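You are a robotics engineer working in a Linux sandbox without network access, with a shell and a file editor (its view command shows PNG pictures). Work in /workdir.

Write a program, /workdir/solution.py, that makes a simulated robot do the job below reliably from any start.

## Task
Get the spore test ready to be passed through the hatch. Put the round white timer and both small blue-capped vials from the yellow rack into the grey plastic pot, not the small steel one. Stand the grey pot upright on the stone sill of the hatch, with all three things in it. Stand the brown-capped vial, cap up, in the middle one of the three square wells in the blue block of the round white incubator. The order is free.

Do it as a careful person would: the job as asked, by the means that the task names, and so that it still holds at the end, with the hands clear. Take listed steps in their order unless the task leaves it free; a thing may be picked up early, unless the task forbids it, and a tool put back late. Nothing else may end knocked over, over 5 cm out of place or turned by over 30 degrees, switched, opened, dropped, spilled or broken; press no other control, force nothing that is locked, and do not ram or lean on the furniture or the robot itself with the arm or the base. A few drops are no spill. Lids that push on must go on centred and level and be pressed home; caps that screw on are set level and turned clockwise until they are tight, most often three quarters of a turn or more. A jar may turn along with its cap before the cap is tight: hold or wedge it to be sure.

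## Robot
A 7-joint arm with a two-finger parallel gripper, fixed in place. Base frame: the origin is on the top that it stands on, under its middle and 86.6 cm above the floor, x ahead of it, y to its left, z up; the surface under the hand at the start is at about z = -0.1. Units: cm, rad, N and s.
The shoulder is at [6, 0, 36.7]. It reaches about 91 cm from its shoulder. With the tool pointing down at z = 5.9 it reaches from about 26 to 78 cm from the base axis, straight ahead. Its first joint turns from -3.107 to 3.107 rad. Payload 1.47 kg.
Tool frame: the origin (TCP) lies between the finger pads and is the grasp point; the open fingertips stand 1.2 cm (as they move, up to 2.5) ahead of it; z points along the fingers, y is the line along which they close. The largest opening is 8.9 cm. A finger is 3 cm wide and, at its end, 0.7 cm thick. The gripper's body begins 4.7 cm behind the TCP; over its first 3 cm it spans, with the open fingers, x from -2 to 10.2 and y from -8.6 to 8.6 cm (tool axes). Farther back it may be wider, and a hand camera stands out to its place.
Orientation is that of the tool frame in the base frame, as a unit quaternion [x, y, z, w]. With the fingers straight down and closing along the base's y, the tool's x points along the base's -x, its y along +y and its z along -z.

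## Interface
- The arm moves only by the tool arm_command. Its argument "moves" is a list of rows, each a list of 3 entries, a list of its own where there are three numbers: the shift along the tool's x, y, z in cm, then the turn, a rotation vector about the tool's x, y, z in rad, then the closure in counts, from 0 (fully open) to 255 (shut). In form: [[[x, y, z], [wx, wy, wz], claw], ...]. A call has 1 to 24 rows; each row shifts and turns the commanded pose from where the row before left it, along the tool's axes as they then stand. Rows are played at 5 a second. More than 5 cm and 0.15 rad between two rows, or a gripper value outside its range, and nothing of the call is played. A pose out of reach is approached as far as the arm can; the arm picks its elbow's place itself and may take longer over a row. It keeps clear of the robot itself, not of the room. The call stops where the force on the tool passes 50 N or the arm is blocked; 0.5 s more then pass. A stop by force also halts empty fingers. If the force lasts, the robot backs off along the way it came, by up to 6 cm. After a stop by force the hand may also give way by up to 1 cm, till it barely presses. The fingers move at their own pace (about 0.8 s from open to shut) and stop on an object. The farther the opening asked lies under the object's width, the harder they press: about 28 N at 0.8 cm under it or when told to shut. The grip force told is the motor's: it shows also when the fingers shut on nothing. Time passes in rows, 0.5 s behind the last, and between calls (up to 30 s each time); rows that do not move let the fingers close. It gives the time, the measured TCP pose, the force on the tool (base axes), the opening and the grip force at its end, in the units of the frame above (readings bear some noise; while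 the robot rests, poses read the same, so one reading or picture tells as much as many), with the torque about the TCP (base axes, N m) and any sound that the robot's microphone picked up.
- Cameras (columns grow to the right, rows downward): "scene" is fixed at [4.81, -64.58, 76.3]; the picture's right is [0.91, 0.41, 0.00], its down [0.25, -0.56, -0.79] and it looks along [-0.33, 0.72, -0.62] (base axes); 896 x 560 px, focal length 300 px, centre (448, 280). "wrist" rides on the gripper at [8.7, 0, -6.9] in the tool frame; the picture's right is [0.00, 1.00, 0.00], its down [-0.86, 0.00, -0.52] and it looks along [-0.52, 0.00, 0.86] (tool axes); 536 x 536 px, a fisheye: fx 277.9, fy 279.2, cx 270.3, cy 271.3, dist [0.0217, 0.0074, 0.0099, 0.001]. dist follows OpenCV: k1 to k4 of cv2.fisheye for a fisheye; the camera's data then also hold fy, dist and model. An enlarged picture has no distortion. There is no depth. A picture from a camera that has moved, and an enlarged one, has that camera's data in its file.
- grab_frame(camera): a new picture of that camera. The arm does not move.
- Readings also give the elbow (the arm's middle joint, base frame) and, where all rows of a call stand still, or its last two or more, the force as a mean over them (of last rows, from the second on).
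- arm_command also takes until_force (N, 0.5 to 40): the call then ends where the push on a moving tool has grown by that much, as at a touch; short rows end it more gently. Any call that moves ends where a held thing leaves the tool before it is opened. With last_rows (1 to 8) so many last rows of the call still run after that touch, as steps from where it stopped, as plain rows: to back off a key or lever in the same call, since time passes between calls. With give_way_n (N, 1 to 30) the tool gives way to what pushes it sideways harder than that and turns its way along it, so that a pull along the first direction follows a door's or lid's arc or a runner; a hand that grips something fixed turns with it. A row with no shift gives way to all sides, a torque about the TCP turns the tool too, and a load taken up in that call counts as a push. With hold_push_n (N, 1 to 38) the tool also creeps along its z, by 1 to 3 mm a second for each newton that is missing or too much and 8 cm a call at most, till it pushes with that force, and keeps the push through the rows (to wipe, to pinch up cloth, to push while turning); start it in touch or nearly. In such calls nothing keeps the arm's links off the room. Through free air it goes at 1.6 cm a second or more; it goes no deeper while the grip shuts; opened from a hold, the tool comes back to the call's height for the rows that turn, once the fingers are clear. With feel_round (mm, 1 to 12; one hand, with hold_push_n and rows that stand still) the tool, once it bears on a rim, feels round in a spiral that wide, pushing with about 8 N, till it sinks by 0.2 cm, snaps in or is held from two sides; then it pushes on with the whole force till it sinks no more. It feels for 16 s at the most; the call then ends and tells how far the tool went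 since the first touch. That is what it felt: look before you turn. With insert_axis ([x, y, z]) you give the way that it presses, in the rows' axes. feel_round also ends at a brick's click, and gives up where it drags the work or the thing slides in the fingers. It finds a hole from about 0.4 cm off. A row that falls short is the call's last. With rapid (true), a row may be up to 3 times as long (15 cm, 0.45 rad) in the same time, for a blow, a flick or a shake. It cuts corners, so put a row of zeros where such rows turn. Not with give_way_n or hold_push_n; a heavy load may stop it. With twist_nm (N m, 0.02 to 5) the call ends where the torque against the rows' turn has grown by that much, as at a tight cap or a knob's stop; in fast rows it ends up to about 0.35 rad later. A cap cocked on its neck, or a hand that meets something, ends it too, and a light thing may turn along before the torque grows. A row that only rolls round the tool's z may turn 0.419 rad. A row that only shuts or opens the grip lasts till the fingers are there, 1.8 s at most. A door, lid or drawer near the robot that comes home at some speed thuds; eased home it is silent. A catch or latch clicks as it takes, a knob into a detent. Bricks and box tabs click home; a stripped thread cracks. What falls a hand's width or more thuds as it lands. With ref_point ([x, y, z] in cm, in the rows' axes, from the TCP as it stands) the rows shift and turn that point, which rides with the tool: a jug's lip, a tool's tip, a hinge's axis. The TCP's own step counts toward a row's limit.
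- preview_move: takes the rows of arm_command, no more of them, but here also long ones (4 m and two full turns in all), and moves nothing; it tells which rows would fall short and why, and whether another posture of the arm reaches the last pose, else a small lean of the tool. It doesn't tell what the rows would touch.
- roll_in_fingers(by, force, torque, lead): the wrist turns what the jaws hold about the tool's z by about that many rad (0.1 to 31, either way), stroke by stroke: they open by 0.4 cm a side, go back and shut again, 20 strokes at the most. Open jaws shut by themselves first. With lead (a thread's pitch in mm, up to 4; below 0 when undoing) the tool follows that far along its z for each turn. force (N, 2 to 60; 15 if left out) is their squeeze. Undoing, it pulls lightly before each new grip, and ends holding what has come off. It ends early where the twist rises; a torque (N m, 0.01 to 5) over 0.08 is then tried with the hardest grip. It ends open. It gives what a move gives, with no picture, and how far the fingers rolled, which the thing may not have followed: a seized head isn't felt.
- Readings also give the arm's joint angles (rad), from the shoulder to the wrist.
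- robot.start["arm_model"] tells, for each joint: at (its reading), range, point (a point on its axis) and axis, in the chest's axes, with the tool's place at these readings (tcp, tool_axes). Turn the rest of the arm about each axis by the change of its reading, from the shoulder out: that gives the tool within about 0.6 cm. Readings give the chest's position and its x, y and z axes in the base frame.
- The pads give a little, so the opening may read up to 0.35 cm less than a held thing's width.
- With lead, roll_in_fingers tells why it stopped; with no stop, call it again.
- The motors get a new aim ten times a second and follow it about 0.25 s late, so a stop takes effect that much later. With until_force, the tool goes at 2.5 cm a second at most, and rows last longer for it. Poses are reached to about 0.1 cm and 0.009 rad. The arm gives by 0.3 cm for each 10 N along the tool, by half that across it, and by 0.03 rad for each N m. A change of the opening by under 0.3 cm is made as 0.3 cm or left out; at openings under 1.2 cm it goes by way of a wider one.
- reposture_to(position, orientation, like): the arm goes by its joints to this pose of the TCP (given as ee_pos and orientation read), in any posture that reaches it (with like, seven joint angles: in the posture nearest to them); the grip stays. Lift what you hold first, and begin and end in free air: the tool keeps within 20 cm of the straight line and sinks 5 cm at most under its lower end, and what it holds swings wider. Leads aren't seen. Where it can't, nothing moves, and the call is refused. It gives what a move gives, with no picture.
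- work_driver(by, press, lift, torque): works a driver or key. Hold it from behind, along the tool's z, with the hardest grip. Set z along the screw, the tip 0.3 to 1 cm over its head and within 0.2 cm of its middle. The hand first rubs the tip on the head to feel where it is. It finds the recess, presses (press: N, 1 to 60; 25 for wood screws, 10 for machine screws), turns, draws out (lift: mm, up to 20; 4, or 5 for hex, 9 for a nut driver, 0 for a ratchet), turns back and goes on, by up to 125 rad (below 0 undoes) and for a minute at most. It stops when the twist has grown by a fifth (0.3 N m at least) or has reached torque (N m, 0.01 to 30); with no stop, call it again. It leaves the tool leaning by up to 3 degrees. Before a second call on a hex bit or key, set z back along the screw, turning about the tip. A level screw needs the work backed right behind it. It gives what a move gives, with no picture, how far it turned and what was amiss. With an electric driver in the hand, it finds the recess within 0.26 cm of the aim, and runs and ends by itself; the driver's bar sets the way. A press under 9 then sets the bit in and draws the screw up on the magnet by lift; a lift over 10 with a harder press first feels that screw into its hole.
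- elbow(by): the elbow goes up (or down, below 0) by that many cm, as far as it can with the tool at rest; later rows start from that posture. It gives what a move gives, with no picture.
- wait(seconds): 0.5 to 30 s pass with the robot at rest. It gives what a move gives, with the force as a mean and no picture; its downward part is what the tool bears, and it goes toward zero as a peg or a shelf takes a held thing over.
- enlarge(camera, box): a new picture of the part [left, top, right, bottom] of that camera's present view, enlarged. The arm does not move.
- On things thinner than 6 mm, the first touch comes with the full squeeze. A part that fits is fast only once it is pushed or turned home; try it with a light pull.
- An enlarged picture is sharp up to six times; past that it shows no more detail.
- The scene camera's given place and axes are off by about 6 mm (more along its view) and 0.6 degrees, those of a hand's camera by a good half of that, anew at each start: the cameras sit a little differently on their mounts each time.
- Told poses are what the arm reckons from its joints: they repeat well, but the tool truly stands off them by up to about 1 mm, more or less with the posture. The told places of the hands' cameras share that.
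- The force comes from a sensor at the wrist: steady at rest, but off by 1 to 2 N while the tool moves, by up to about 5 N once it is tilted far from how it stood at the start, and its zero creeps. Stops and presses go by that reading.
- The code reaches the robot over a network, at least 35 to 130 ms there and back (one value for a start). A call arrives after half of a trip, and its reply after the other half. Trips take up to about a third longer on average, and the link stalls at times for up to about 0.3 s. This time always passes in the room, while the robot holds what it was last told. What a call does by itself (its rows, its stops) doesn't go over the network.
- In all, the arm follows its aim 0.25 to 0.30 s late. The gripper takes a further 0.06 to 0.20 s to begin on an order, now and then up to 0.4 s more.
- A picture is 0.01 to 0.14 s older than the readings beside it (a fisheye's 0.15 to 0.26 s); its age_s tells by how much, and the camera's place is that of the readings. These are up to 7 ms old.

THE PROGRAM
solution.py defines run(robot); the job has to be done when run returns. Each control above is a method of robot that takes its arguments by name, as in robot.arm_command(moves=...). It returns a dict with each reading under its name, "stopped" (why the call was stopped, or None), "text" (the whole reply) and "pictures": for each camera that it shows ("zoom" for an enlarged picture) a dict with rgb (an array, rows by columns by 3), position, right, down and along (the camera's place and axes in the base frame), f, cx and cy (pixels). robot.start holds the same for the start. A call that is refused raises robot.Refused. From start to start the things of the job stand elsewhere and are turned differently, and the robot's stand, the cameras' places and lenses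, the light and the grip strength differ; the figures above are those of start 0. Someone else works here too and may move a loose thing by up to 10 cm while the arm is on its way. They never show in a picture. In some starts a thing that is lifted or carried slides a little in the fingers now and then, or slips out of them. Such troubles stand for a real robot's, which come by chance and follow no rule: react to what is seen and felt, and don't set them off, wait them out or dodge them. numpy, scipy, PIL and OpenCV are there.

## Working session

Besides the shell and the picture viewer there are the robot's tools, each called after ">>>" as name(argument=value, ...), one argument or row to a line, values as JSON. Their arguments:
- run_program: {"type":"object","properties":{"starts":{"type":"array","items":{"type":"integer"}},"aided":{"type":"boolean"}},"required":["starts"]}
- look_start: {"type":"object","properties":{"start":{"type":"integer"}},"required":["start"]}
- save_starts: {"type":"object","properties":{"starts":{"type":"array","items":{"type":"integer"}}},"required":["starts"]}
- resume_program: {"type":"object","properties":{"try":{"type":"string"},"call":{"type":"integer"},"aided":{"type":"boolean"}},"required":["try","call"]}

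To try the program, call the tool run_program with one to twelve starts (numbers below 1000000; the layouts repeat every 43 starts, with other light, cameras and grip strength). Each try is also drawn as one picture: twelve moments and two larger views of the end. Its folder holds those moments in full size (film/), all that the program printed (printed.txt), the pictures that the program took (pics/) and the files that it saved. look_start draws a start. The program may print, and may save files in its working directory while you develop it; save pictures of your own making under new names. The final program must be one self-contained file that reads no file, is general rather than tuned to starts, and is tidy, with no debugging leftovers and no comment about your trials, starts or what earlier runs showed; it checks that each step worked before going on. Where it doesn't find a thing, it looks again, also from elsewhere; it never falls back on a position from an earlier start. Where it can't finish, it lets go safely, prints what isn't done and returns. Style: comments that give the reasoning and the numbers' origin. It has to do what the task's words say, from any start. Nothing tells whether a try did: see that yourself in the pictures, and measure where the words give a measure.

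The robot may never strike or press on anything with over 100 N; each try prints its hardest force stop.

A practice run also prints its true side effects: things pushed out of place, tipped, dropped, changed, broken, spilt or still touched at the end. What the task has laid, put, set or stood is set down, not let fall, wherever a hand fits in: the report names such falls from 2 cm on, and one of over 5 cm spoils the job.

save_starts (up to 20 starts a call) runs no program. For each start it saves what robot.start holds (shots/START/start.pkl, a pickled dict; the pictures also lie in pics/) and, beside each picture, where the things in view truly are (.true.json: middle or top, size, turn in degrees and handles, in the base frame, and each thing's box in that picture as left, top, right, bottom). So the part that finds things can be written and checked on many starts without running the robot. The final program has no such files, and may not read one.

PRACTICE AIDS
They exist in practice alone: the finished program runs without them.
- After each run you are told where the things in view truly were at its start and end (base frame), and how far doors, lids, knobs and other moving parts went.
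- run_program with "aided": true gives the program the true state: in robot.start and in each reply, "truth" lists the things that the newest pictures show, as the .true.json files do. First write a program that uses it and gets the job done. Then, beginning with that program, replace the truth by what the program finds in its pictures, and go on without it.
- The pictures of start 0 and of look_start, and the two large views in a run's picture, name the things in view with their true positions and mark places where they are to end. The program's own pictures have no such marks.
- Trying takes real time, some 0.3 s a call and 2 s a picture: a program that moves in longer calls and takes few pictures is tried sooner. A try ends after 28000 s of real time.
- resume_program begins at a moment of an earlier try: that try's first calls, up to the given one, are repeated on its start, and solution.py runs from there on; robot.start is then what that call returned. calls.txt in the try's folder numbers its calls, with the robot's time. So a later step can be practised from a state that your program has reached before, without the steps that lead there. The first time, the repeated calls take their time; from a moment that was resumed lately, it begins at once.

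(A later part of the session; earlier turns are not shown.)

```bash
cd /workdir && ls && ls src dev && wc -l src/*.py && cat dev/build.sh && cat src/00_head.py src/10_arm.py
```

```text
data
dev
old
pics
runs
shots
solution.py
src
start0
dev:
build.sh
cam.py
ed.py
fake.py
guard.py
inject.py
keep.sh
kin.py
layouts.pkl
lib.py
log.py
ls.py
m1.png
m2.png
mont.py
par.sh
src_old
t1.py
t2.py
t2s.py
t3.py
t3s.py
t4.py
t5.py
tab.py
tab2.py
v1.py
v2.py
v3.py
x0.pkl

src:
00_head.py
10_arm.py
15_things.py
20_hand.py
30_view.py
35_room.py
38_fit.py
40_find.py
45_round.py
50_job.py
   75 src/00_head.py
  147 src/10_arm.py
  262 src/15_things.py
  165 src/20_hand.py
  145 src/30_view.py
  101 src/35_room.py
   99 src/38_fit.py
  104 src/40_find.py
   38 src/45_round.py
  454 src/50_job.py
 1590 total
#!/bin/bash
cd /workdir
case $1 in
 guard) cat src/*.py dev/log.py dev/guard.py $2 > solution.py;;
 log) cat src/*.py dev/log.py $2 > solution.py;;
 *) cat src/*.py > solution.py;;
esac
python -c "import ast;ast.parse(open('solution.py').read())"; wc -l solution.py
"""Get the spore test ready for the hatch.

All lengths are in cm and all angles in rad, in the robot's base frame.
"""
import contextlib
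import itertools
from collections import Counter, namedtuple

import cv2
import numpy as np
from scipy.ndimage import gaussian_filter1d
from scipy.optimize import least_squares
from scipy.sparse.csgraph import dijkstra
from scipy.spatial.transform import Rotation

UP = np.array([0.0, 0.0, 1.0])

# Sizes of the things, triangulated from enlarged pictures.  Heights count from the foot.
POT_RIM, POT_FOOT, POT_HEIGHT = 6.15, 4.88, 6.02        # outer radii, and the height
POT_WALL, POT_FLOOR = 0.45, 0.35                        # thicknesses, as the fingers feel them
POT_SLOPE = (POT_RIM - POT_FOOT) / POT_HEIGHT
TIMER_RADIUS, TIMER_HEIGHT = 3.1, 6.15
VIAL_LENGTH, CAP_LENGTH, CAP_RADIUS, TUBE_RADIUS = 5.6, 1.6, 0.6, 0.5
RACK_LENGTH, RACK_WIDTH, RACK_BAR, RACK_TOP, RACK_FLOOR = 26.0, 6.4, 2.7, 3.0, 0.6
BLOCK_LENGTH, BLOCK_WIDTH, BLOCK_TOP, WELL_FLOOR = 7.65, 2.48, 7.0, 4.0
WELL_SIDE, WELL_PITCH = 1.48, 2.6
INCUBATOR_RADIUS = 6.2

# The hatch: heights above the counter, depths from the sill's front edge.
SILL_HEIGHT, SILL_DEPTH, SPLASHBACK, COUNTER_DEPTH = 7.8, 20.3, 2.0, 62.0
HATCH_WIDTH, SASH_HEIGHT, END_WALL = 84.0, 53.5, 52.0
WALL_END = (4.4, -0.7)                                  # where the wall's foot ends, from the jamb

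# Heights found by eye are good to about this much.  What things rest on counts as that much lower,
# or fingers that reach for a fallen vial would never seem to have room.
SLACK = 0.2
# Nothing on the counter is taller than a vial in its well, and the counter lies within 1 cm of z = 0.
ABOVE_ALL = WELL_FLOOR + VIAL_LENGTH + 1.0


class Trouble(Exception):
    """A step didn't work out; the job looks again and takes it up anew."""


def unit(v):
    return np.asarray(v, float) / np.linalg.norm(v, axis=-1, keepdims=True)


def heading(angle):
    """Level unit vector(s) at this azimuth."""
    angle = np.asarray(angle, float)
    return np.stack([np.cos(angle), np.sin(angle), np.zeros_like(angle)], -1)


def azimuth(v):
    return np.arctan2(v[..., 1], v[..., 0])


def wrap(angle):
    return (angle + np.pi) % (2 * np.pi) - np.pi


def turn(rotation_vector):
    return Rotation.from_rotvec(rotation_vector).as_matrix()


def frame(axis, side):
    """Right-handed axes with z along `axis` and y as near to `side` as can be."""
    x = unit(np.cross(side, axis))
    return np.column_stack([x, np.cross(axis, x), axis])


def tool_axes(facing, tilt):
    """Fingers down and the camera toward azimuth `facing`; `tilt` swings the fingertips that way."""
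    return Rotation.from_euler("ZYX", [facing, -tilt, np.pi]).as_matrix()


# ---------------------------------------------------------------------------- the arm's shape

CAMERA = np.array([8.7, 0.0, -6.9])                     # the hand camera, in the tool's frame


def fingertip(opening):
    """How far the fingertips stand ahead of the TCP: 1.2 open, 2.5 shut, on 5.5 cm cranks."""
    return np.sqrt(5.5 ** 2 - (opening / 2 - 0.9) ** 2) - 3.0


def hand_balls(opening):
    """The hand as rows of (x, y, z, radius, room wanted round it), in the tool's frame."""
    balls = []
    # A finger is 3 cm wide; it is 0.7 thick at its end and thickens toward the knuckle.
    for back, thick in ((0, 0.7), (1.2, 0.7), (2.4, 1.1), (3.5, 1.6), (4.6, 2.6), (6.0, 4.1)):
        for x, y, side in itertools.product((-1.5, 0, 1.5), (0, thick), (-1, 1)):
            balls.append((x, side * (opening / 2 + y), fingertip(opening) - back, 0, 0.5))
    for y in (-3.2, 0, 3.2):
        balls += [(0, y, -6.7, 2.1, 1.0), (0, 0.6 * y, -10.5, 3.3, 1.5)]           # body
    balls += [(0, y, -7.0, 1.5, 1.0) for y in (-opening / 2 - 2.7, opening / 2 + 2.7)]  # knuckles
    balls += [(8.7, 0, -7.0, 2.4, 1.5), (6.2, 0, -10.5, 1.2, 1.5),                 # camera, strut
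              (-4.2, 0, -11.5, 2.4, 1.5)]                                          # box at the back
    return np.array(balls, float)


class Arm:
    """Kinematics, for many postures at once, from the model that the robot gives."""

    def __init__(self, start):
        model = start["arm_model"]
        chest, axes = np.array(start["chest position"]), np.array(start["chest axes"])
        self.rest, self.range = np.array(model["at"]), np.array(model["range"])
        self.points = np.array(model["point"]) @ axes + chest
        self.axes = unit(np.array(model["axis"]) @ axes)
        self.tcp = np.array(model["tcp"]) @ axes + chest
        self.tool = Rotation.from_matrix((np.array(model["tool_axes"]) @ axes).T).as_matrix()
        self.shoulder = self.points[0]

    def forward(self, q):
        """TCP, tool axes, and a point and the axis of every joint, for postures q (n, 7)."""
        axes, shift = np.tile(np.eye(3), (len(q), 1, 1)), np.zeros((len(q), 3))
        points, lines = [], []
        for point, axis, angle in zip(self.points, self.axes, (q - self.rest).T):
            points.append(axes @ point + shift)
            lines.append(axes @ axis)
            axes = axes @ turn(np.outer(angle, axis))
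            shift = points[-1] - axes @ point
        return axes @ self.tcp + shift, axes @ self.tool, np.stack(points, 1), np.stack(lines, 1)

    def solve(self, place, axes, seed=None):
        """Postures with the elbow up for these poses, and whether each is comfortably reached."""
        if seed is None:
            bearing = azimuth(place - self.shoulder)
            seed = np.tile([0, 0.3, 0, 2.3, 0, 0.5, 0], (len(place), 1))
            seed[:, 0] = bearing
            seed[:, 6] = wrap(bearing - azimuth(np.cross(UP, axes[:, :, 1])))
        q = seed.copy()
        # The spare freedom goes to keeping joints 3 and 5 near zero: the arm stays in one
        # upright plane, and its elbow away from the hatch.
        pull = np.array([0, 0, 1.0, 0, 0.1, 0, 0])
        for _ in range(30):
            tcp, tool, points, lines = self.forward(q)
            twist = Rotation.from_matrix(axes @ tool.transpose(0, 2, 1)).as_rotvec()
            miss = np.hstack([place - tcp, 20 * twist])         # 20 cm weigh as much as a radian
            jacobian = np.concatenate([np.cross(lines, tcp[:, None] - points), 20 * lines], 2)
            step = np.linalg.solve(jacobian @ jacobian.transpose(0, 2, 1) + np.diag(pull + 0.3),
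                                   jacobian @ miss[..., None] - (pull * q)[..., None])[..., 0]
            size = np.abs(step).max(1, keepdims=True)
            if size.max() < 2e-3:
                break
            q = np.clip(q + step * 0.4 / np.maximum(size, 0.4), *self.range.T)
        spare = np.minimum(q - self.range[:, 0], self.range[:, 1] - q).min(1)
        # The arm is stretched out when joint 4 reads 0.4.
        return q, (np.linalg.norm(miss, axis=1) < 0.2) & (spare > 0.06) & (q[:, 3] > 0.65)

    def balls(self, q, hand):
        """The moving parts of the robot as balls: centres (n, m, 3), radii and room wanted."""
        tcp, tool, points, lines = self.forward(q)
        links = [(points[:, 2] - s * lines[:, 2], 6.5) for s in (0, 8)]              # upper arm
        links += [(points[:, 3] + s * lines[:, 3], 5.5) for s in (-4.5, 4.5)]        # elbow
        links += [(points[:, 4] - s * lines[:, 4], 5.3) for s in range(5, 36, 5)]    # forearm
        links += [(points[:, 5] + s * lines[:, 5], 4.5) for s in (-3, 3)]            # wrist
        links += [(points[:, 6] - s * lines[:, 6], 4.2) for s in (0, 5, 10.5)]       # flange
        centres = np.concatenate([tcp[:, None] + hand[:, :3] @ tool.transpose(0, 2, 1),
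                                  np.stack([centre for centre, _ in links], 1)], 1)
        return (centres, np.r_[hand[:, 3], [radius for _, radius in links]],
                np.r_[hand[:, 4], np.full(len(links), 3.0)])


# ---------------------------------------------------------------------------- what is in the way
# An obstacle is a function that gives the distance of points from it (below 0 inside).

def corner_distance(beyond):
    return np.linalg.norm(np.maximum(beyond, 0), axis=-1) + np.minimum(beyond.max(-1), 0)


def box(low, high, origin=(0, 0, 0), yaw=0.0):
    middle, half = np.add(high, low) / 2, np.subtract(high, low) / 2
    axes = turn(yaw * UP)
    return lambda p: corner_distance(np.abs((p - origin) @ axes - middle) - half)


def floor(height):
    return lambda p: p[..., 2] - height


def post(top, radius):
    """An upright cylinder that ends at the point `top`."""
    return lambda p: corner_distance(np.stack(
        [np.linalg.norm(p[..., :2] - top[:2], axis=-1) - radius, p[..., 2] - top[2]], -1))


# The robot's own stand, in the base frame: the plate, the foot under it, the column and the mast.
STAND = [box((-24, -13.2, 7.0), (13.8, 21.7, 10.0)), post(np.array([0, 0, 7.0]), 12.5),
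         post(np.array([6, 0, 11.0]), 6.4), post(np.array([6, 0, 30.0]), 4.8),
         post(np.array([-17, 14, 150.0]), 4.5)]


class Hatch:
    """`corner` lies on the counter's level, under the sill's front edge at the right-hand jamb.
    The hatch's own x runs along the wall to the right, its y into the hatch."""

    def __init__(self, corner, yaw):
        self.corner, self.yaw, self.axes = corner, yaw, turn(yaw * UP)

    def inward(self, p):
        return (p - self.corner) @ self.axes

    def outward(self, p):
        return np.asarray(p, float) @ self.axes.T + self.corner

    def bears(self, pot):
        x, y, z = self.inward(pot.foot)
        return (pot.axis[2] > 0.99 and abs(z - SILL_HEIGHT) < 1
                and -HATCH_WIDTH + 8 < x < -8 and POT_FOOT + 2 < y < SILL_DEPTH - POT_FOOT)

    def obstacles(self):
        far = 200
        return [box(low, high, self.corner, self.yaw) for low, high in (
            ((-far, -far, -far), (far, far, -SLACK)),
            ((-far, -SPLASHBACK, -far), (far, SILL_DEPTH, SILL_HEIGHT)),
            ((0, 0, -far), (far, SILL_DEPTH, far)),
            ((-far, 0, -far), (-HATCH_WIDTH, SILL_DEPTH, far)),
            ((-far, 1, SASH_HEIGHT), (far, 8, far)),
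            ((END_WALL, -far, -far), (far, 0, far)))]
```

```bash
cd /workdir && cat src/15_things.py src/20_hand.py
```

```text
# ---------------------------------------------------------------------------- the things

# How a thing sits in the fingers: its foot and its axis in the tool's frame, the way by which the
# empty fingers leave it, their openings, and what speaks against it.  The openings are those to
# come with, to ask for, to let go with, and the least and most that they read while they hold it.
Grip = namedtuple("Grip", "foot axis way jaws cost")
Jaws = namedtuple("Jaws", "wide shut release least most")
BACK = np.array([0.0, 0.0, -1.0])


def tilted(tilt):
    """Where "up" is in the tool's frame when the tool is tilted by so much."""
    return np.array([np.sin(tilt), 0.0, -np.cos(tilt)])


class Thing:
    """A round thing, placed by the middle of its underside and the direction of its axis."""

    name = ""
    profile = np.zeros((0, 2))      # (height, radius) along its outside
    creases = ()                    # the corners of the profile that show as a line all round
    skins = {}                      # its telling looks, each with the rings (height, radius) that have it
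    least = (0.42, 0.0)             # the least scores for outline and skin at which it counts as seen
    close_up = None                 # the width of an enlarged picture of it, if it needs one

    def __init__(self, foot, axis=UP):
        self.foot, self.axis = np.array(foot, float), unit(axis)

    def placed(self, foot, axis=UP):
        return type(self)(foot, axis)

    def at(self, height):
        return self.foot + np.multiply.outer(height, self.axis)

    @property
    def middle(self):
        return self.at(self.profile[-1, 0] / 2)

    @property
    def lies(self):
        return self.axis[2] < 0.8

    @property
    def axes(self):
        return frame(self.axis, np.cross(UP, self.axis) + [0, 1e-6, 0])

    def polar(self, p):
        """How far points lie along the axis, and how far from it."""
        height = (p - self.foot) @ self.axis
        return height, np.linalg.norm(p - self.at(height), axis=-1)

    def rings(self, profile=None, count=16):
        round_it = heading(np.arange(count) * 2 * np.pi / count) @ self.axes.T
        return np.vstack([self.at(height) + radius * round_it
                          for height, radius in (self.profile if profile is None else profile)])

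    def skin_points(self, look):
        return self.rings(self.skins[look], 8)

    def distance(self, p):
        height, out = self.polar(p)
        return corner_distance(np.stack([out - np.interp(height, *self.profile.T),
                                         np.maximum(-height, height - self.profile[-1, 0])], -1))

    def moved(self, shift, swing):
        """Turned about its middle by the rotation vector `swing`, and shifted."""
        swing = turn(swing)
        return self.placed(self.middle + shift + swing @ (self.foot - self.middle), swing @ self.axis)

    def outline(self, eye):
        """Evenly spaced points on the edges that show from `eye`, the direction in which the edge
        runs at each, and the spacing."""
        spacing = self.profile[:, 1].max() / 6
        corners = np.vstack([(0, 0), self.profile, (self.profile[-1, 0], 0)])
        local = (eye - self.foot) @ self.axes
        axes = self.axes @ turn(azimuth(local) * UP)
        # Each band between two corners faces the eye up to some angle on either side.
        rise, growth = np.diff(corners, axis=0).T + [[1e-9], [0]]
        flush = corners[:-1, 1] + growth / rise * (local[2] - corners[:-1, 0])
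        facing = np.arccos(np.clip(flush / (np.hypot(*local[:2]) + 1e-9), -1, 1))
        points, runs = [], []
        for k, (height, radius) in enumerate(self.profile):
            first = 0 if k in self.creases else facing[k:k + 2].min()
            arc = np.arange(first + spacing / radius / 2, facing[k:k + 2].max(), spacing / radius)
            points.append(radius * heading(np.r_[arc, -arc]) + height * UP)
            runs.append(heading(np.r_[arc, -arc] + np.pi / 2))
            if 0 < facing[k + 1] < np.pi:
                shares = np.arange(spacing / 2, rise[k + 1], spacing)[:, None] / rise[k + 1]
                for side in heading([facing[k + 1], -facing[k + 1]]):
                    run = growth[k + 1] * side + rise[k + 1] * UP
                    points.append(radius * side + height * UP + shares * run)
                    runs.append(unit(run) + 0 * shares)
        return self.foot + np.vstack(points) @ axes.T, np.vstack(runs) @ axes.T, spacing

    def tool_poses(self, grip, count=24):
        """The poses of the tool that hold it so: the grip may turn round the thing's axis."""
        spins = turn(np.outer(np.arange(count) * 2 * np.pi / count, UP))
        axes = self.axes @ spins @ frame(grip.axis, [0, 1, 0] if abs(grip.axis[1]) < 0.9 else [1, 0, 0]).T
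        return self.foot - axes @ grip.foot, axes


class Vial(Thing):
    profile = np.array([(0, TUBE_RADIUS), (VIAL_LENGTH - CAP_LENGTH, TUBE_RADIUS),
                        (VIAL_LENGTH - CAP_LENGTH, CAP_RADIUS), (VIAL_LENGTH, CAP_RADIUS)])
    creases, close_up, least = (2, 3), 7, (0.33, 0.3)
    tilts, depth, release = (), 0, 0

    @classmethod
    def under(cls, cap, axis):
        return cls(cap - (VIAL_LENGTH - CAP_LENGTH / 2) * unit(axis), axis)

    @property
    def cap(self):
        return self.at(VIAL_LENGTH - CAP_LENGTH / 2)

    @staticmethod
    def jaws(width, wide, release):
        """Asking for 0.6 under the width squeezes the thin plastic with less than the full 28 N."""
        return Jaws(wide, width - 0.6, release, width - 0.3, width + 0.3)

    def grips(self):
        tip = fingertip(2 * CAP_RADIUS)
        if not self.lies:
            # The fingertips end `depth` under the top of the cap, near their lower corner.
            for rank, tilt in enumerate(self.tilts):
                foot = np.array([-1.1 * np.sin(tilt), 0, tip]) - (VIAL_LENGTH - self.depth) * tilted(tilt)
                yield Grip(foot, tilted(tilt), 6 * tilted(tilt), self.jaws(2 * CAP_RADIUS, 3.0, self.release), 0.03 * rank)
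            return
        # Across the cap with the pads' lowest corner 0.15 above the counter, and aslant, so that a
        # quarter turn stands the vial up with the hand still above it.
        for tilt, cost in ((1.1, 0), (1.3, 0.1), (-0.8, 0.1)):
            cap = np.array([1.5 * np.sign(tilt), 0, tip]) + 0.45 * tilted(tilt - np.sign(tilt) * np.pi / 2)
            yield Grip(self.under(cap, tilted(tilt)).foot, tilted(tilt), 6 * BACK, self.jaws(2 * CAP_RADIUS, 2.4, 2.6), cost)
        # By its two ends it can't be stood up, but it can be lifted from close beside a wall.
        for aside in (0, 1.1, -1.1):
            foot = np.array([aside, -VIAL_LENGTH / 2, fingertip(VIAL_LENGTH) - 0.05])
            yield Grip(foot, np.array([0, 1.0, 0]), 6 * BACK, self.jaws(VIAL_LENGTH, 6.8, 6.6), 0.1 * abs(aside) - 0.6)


class BlueVial(Vial):
    """Held high up and let go narrowly: beside the timer the pot is hardly wider than the fingers."""
    name, colour = "blue-capped vial", "blue"
    # One has a label round its cap, so from the side it is known by its purple end.
    skins = {colour: [(VIAL_LENGTH - 0.1, 0.3)], "purple": [(0.6, 0.2), (1.6, 0.2)]}
    tilts, depth, release = (0.3, 0.0, 0.6, 0.9, -0.3), 1.15, 1.65


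class BrownVial(Vial):
    """The incubator may stand so far off that only a tilted hand reaches it."""
    name, colour = "brown-capped vial", "brown"
    skins = {colour: [(VIAL_LENGTH - 0.3, 0.3)]}
    tilts, depth, release = (0.7, 0.85, 0.55, 1.0, 0.3), 1.5, 2.2


class Timer(Thing):
    name, skins = "timer", {"white": [(4.3, 1.2), (5.0, 2.0), (5.8, 1.2)]}
    profile = np.array([(0, 3.0), (3.5, TIMER_RADIUS), (5.45, 3.02), (TIMER_HEIGHT, 1.8)])
    creases = (1,)

    def distance(self, p):
        """From a plain cylinder round it: the fingers don't count on room at its rounded top."""
        height, out = self.polar(p)
        return corner_distance(np.stack([out - TIMER_RADIUS, np.maximum(-height, height - TIMER_HEIGHT)], -1))

    def grips(self):
        # The pads reach down onto the grey base, so that they don't turn the dial.  The timer sits
        # off their middle: it can then stand at one side of the pot while they stay clear of it.
        tip, jaws = fingertip(2 * TIMER_RADIUS), Jaws(8.0, 0, 6.8, 5.6, 6.7)
        if self.lies:
            yield Grip(np.array([0, 0, tip - 0.5]) - 1.9 * tilted(1.0), tilted(1.0), 8 * BACK, jaws, 0)
            return
        for tilt, aside in [*itertools.product((0, 0.2, -0.2, -0.35), (0.7, -0.7)), (-0.7, 0.7), (0.7, -0.7)]:
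            foot = np.array([aside, 0, tip]) - (2.0 + 1.5 * abs(np.sin(tilt)) + aside * np.sin(tilt)) * tilted(tilt)
            yield Grip(foot, tilted(tilt), 7.5 * tilted(tilt), jaws, 0.6 * abs(tilt))


class Pot(Thing):
    name = "grey pot"
    profile = np.array([(0, POT_FOOT), (POT_HEIGHT, POT_RIM)])
    creases = (1,)

    def distance(self, p):
        """From its wall, thickened outward so that it can't slip between a finger's test points."""
        height, out = self.polar(p)
        out = out - np.interp(height, *self.profile.T) + POT_WALL
        return corner_distance(np.stack([np.maximum(-out, out - 1.5),
                                         np.maximum(-height, height - POT_HEIGHT)], -1))

    def holds(self, point):
        height, out = self.polar(point)
        return -2 < height < POT_HEIGHT + 0.5 and out < np.interp(height, *self.profile.T)

    def grips(self):
        # It is wider than the hand opens, so the fingers pinch its wall, 2.6 deep and along its slope.
        lean = np.arctan(POT_SLOPE)
        for tilt, side in itertools.product((0, 0.25, -0.25), (1, -1)):
            skew = turn([0, -tilt, 0])
            axis = skew @ [0, -side * np.sin(lean), -np.cos(lean)]
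            outward = skew @ [0, side * np.cos(lean), -np.sin(lean)]
            foot = -0.1 * UP - (POT_RIM - POT_WALL) * outward - POT_HEIGHT * axis
            yield Grip(foot, axis, 6 * BACK, Jaws(2.0, 0, 2.0, 0.1, 1.3), abs(tilt))


class SteelPot(Thing):
    name = "steel pot"
    profile = np.array([(0, 2.9), (4.35, 3.8)])
    creases = (1,)


class Rack:
    """`middle` is that of its top, `yaw` its direction."""

    def __init__(self, middle, yaw):
        self.middle, self.yaw = middle, yaw

    def distance(self, p):
        """From its narrow bar with the holes, or from its wide foot."""
        return np.minimum(*(box((-RACK_LENGTH / 2, -width / 2, -RACK_TOP), (RACK_LENGTH / 2, width / 2, top),
                                self.middle, self.yaw)(p)
                            for width, top in ((RACK_BAR, 0), (RACK_WIDTH, RACK_FLOOR - RACK_TOP - SLACK))))


class Block:
    """The incubator's blue block: `foot` is the floor of its middle well, `yaw` its direction."""

    name, skins, close_up, least = "incubator", ["blue"], 12, (0.45, 0.6)

    def __init__(self, foot, yaw):
        self.foot, self.yaw = foot, yaw

    @property
    def middle(self):
        return self.foot + (BLOCK_TOP - WELL_FLOOR) * UP

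    def distance(self, p):
        return post(self.middle, INCUBATOR_RADIUS)(p)

    def holds(self, vial):
        # The well lets a vial lean by 13 degrees at most, which puts its cap 0.9 off the middle.
        off = vial.cap - vial.placed(self.foot).cap
        return np.linalg.norm(off[:2]) < 1.1 and abs(off[2]) < 0.9 and not vial.lies

    def skin_points(self, _):
        spots = itertools.product(WELL_PITCH * np.arange(-1, 1.5, 0.5), (-1, 1), [0])
        return self.middle + np.array(list(spots)) @ turn(self.yaw * UP).T

    def moved(self, shift, swing):
        return Block(self.foot + shift, self.yaw + swing[2])

    def outline(self, eye):
        """The edges of its top and of the three wells, like Thing.outline."""
        spacing, points, runs = 0.2, [], []
        for middle, size in [(0, (BLOCK_LENGTH, BLOCK_WIDTH))] + [(k * WELL_PITCH, (WELL_SIDE,) * 2) for k in (-1, 0, 1)]:
            for k, side in itertools.product((0, 1), (-0.5, 0.5)):
                run, across = np.eye(3)[[k, 1 - k]]
                steps = np.linspace(spacing - size[k] / 2, size[k] / 2 - spacing, int(size[k] / spacing))[:, None]
                points.append([middle, 0, 0] + side * size[1 - k] * across + steps * run)
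                runs.append(run + 0 * steps)
        axes = turn(self.yaw * UP)
        return self.middle + np.vstack(points) @ axes.T, np.vstack(runs) @ axes.T, spacing


# ---------------------------------------------------------------------------- moving

WIDE_OPEN = 8.88
NO_LOAD = np.zeros((0, 5))
Way = namedtuple("Way", "index stops axes posture merit")


def tightness(centres, radii, wanted, obstacles):
    """For each set of balls, the narrowest gap as a share of the room wanted there (at most 1)."""
    gap = np.min([distance(centres) for distance in obstacles], 0) - radii
    return np.minimum((gap / wanted).min(-1), 1)


class Hand:
    """Long moves go by the joints along a checked route, short ones in straight rows."""

    def __init__(self, robot):
        self.robot, self.arm = robot, Arm(robot.start)
        self.reading = robot.start
        self.place, self.axes = self.measured()         # the pose last commanded
        self.claw = 0
        self.load = NO_LOAD                             # the held thing as balls, in the tool's frame
        self.level = None                               # the tool's direction that must stay upright

    def measured(self):
        return (np.array(self.reading["ee_pos"]),
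                Rotation.from_quat(self.reading["orientation"]).as_matrix())

    @property
    def opening(self):
        return self.reading["opening"]

    @property
    def posture(self):
        return np.array(self.reading["joint angles"])

    def note(self, reply, place, axes):
        """Keeps the readings; gives the reason if the move was cut short."""
        self.reading = reply
        self.place, self.axes = self.measured() if reply["stopped"] else (place, axes)
        return reply["stopped"]

    def settle(self):
        """The arm follows 0.3 s late and a picture is up to 0.26 s old: let both catch up."""
        self.reading = self.robot.wait(seconds=0.5)

    def grip(self, opening):
        claw, self.claw = self.claw, int(round(np.clip((WIDE_OPEN - opening) / WIDE_OPEN, 0, 1) * 255))
        if claw != self.claw:
            self.note(self.robot.arm_command(moves=[[[0, 0, 0], [0, 0, 0], self.claw]]), self.place, self.axes)

    def slide(self, place, axes=None, speed=8.0, **limits):
        """A straight line at `speed` cm/s.  Gives the reason if it was cut short."""
        place, axes = np.array(place, float), self.axes if axes is None else axes
        shift, swing = place - self.place, Rotation.from_matrix(self.axes.T @ axes).as_rotvec()
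        count = int(max(1, np.ceil(np.linalg.norm(shift) * 5 / speed), np.ceil(np.linalg.norm(swing) / 0.08)))
        for first in range(0, count, 24):               # five rows a second, 24 to a call
            rows, at, held = [], self.place, self.axes
            for _ in range(min(24, count - first)):
                rows.append([(shift @ held / count).tolist(), (swing / count).tolist(), self.claw])
                at, held = at + shift / count, held @ turn(swing / count)
            stopped = self.note(self.robot.arm_command(moves=rows, **limits), at, held)
            if stopped:
                return stopped
        return None

    def best_way(self, stops, axes, cost, obstacles, opening):
        """Picks one of n ways of straight lines through `stops` (n, k, 3), each with the tool's
        axes (n, 3, 3) fixed.  Gives None if none is in reach and free."""
        # The hand's place is known without the posture, so it sorts out most ways cheaply.
        balls = hand_balls(opening)
        lowest = stops[np.arange(len(stops)), stops[..., 2].argmin(1)]
        room = tightness(lowest[:, None] + balls[:, :3] @ axes.transpose(0, 2, 1), *balls[:, 3:].T, obstacles)
        live = np.argsort(cost - room)[:240]
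        live = live[room[live] > 0]
        first = q = None
        for k in range(stops.shape[1]):
            if not len(live):
                return None
            goal, reached = self.arm.solve(stops[live, k], axes[live], q)
            if q is None:
                first = q = goal
            for share in np.linspace(0.2, 1, 5) if k else [1]:
                room[live] = np.minimum(room[live], tightness(*self.arm.balls(q + share * (goal - q), balls), obstacles))
            good = reached & (np.abs(goal - q).max(1) < 0.9) & (room[live] > 0)
            live, first, q = live[good], first[good], goal[good]
        if not len(live):
            return None
        # Liked best: the arm in one upright plane, and a wrist that needn't turn far.
        merit = (room[live] - cost[live] - np.abs(first) @ [0, 0, 0.2, 0, 0.1, 0, 0.02]
                 - 0.01 * np.abs(first - self.posture).sum(1))
        best = merit.argmax()
        return Way(live[best], stops[live[best]], axes[live[best]], first[best], merit[best])

    def route(self, goal, obstacles):
        """Postures that lead to `goal`, for a move that runs evenly in all joints between them."""
        # Such moves are fast and feel little, so they want a centimetre more room.  And as a thing
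        # may be unseen or moved, they keep above all things if their two ends allow it.
        start, balls = self.posture, np.vstack([hand_balls(self.opening) + [0, 0, 0, 0, 1], self.load])
        centres, radii, wanted = self.arm.balls(np.array([start, goal]), balls)
        obstacles = obstacles + [floor(min((centres[..., 2] - radii - wanted).min(), ABOVE_ALL))]
        bases = start + np.linspace(0, 1, 4)[:, None] * (goal - start)
        tcp, tool, _, _ = self.arm.forward(bases)
        if self.level is not None:
            tool = turn(np.cross(tool @ self.level, UP)) @ tool
        tcp[:, 2] = max(tcp[0, 2], tcp[-1, 2])
        outward = heading(azimuth(tcp - self.arm.shoulder))
        offsets = list(itertools.product((0, 3, 7, 13), (0, -16, -8, 8)))
        vias, reached = self.arm.solve(np.vstack([tcp + up * UP + out * outward for up, out in offsets]),
                                       np.tile(tool, (len(offsets), 1, 1)), np.tile(bases, (len(offsets), 1)))
        nodes = np.vstack([start, goal, vias[reached]])
        at_nodes = tightness(*self.arm.balls(nodes, balls), obstacles)
        keep = (at_nodes > 0.3) | (np.arange(len(nodes)) < 2)
        nodes, at_nodes = nodes[keep], at_nodes[keep]
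        span = np.linalg.norm((nodes[:, None] - nodes) * [1, 1, 1, 1, 0.5, 0.5, 0.3], axis=-1)
        cost, checked = span + 0.4, set()
        while True:                                     # legs are only checked once they look best
            total, before = dijkstra(cost, indices=0, return_predecessors=True)
            if not total[1] < 500:
                return []
            path = [1]
            while path[0] != 0:
                path.insert(0, before[path[0]])
            fresh = [leg for leg in zip(path, path[1:]) if leg not in checked]
            if not fresh:
                return nodes[path[1:]]
            for a, b in fresh:
                q = nodes[a] + np.linspace(0, 1, int(8 + 50 * span[a, b]))[:, None] * (nodes[b] - nodes[a])
                room = tightness(*self.arm.balls(q, balls), obstacles).min()
                cost[a, b] += 10 * (1 - room) + 1000 * (room < min(0.3, at_nodes[[a, b]].min() - 0.1))
                if self.level is not None:
                    slant = np.arccos(np.clip((self.arm.forward(q)[1] @ self.level)[:, 2], -1, 1))
                    cost[a, b] += 40 * max(0, slant.max() - 0.08)
                checked.add((a, b))

    def swing(self, q, pose=None, splits=3):
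        """Evenly in all joints to the posture q, in which the tool has `pose`.  The robot only
        keeps to that way while the tool sinks by under 5 cm and strays by under 20, so a leg that
        comes near those limits, or is refused, is taken in halves; an eighth is as good as straight."""
        shares = np.linspace(0, 1, 21)[:, None]
        postures = self.posture + shares * (q - self.posture)
        path, tools, _, _ = self.arm.forward(postures)
        place, axes = pose or (path[-1], tools[-1])
        stray = np.linalg.norm(path - path[0] - shares * (path[-1] - path[0]), axis=1).max()
        reply = None
        if not splits or (stray < 15 and path[:, 2].min() > path[[0, -1], 2].min() - 3.5):
            with contextlib.suppress(self.robot.Refused):
                reply = self.robot.reposture_to(position=place.tolist(), like=q.tolist(),
                                                orientation=Rotation.from_matrix(axes).as_quat().tolist())
        if reply is None and splits:
            self.swing(postures[10], None, splits - 1)
            self.swing(q, pose, splits - 1)
            return
        stopped = self.note(reply, place, axes) if reply else self.slide(place, axes)
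        if stopped:
            raise Trouble(f"a move didn't get there ({stopped})")

    def travel(self, way, obstacles):
        """To the first stop of `way`.  Tells whether there was a route."""
        route = self.route(way.posture, obstacles)
        for k, via in enumerate(route, 1):
            self.swing(via, (way.stops[0], way.axes) if k == len(route) else None)
        return len(route) > 0
```

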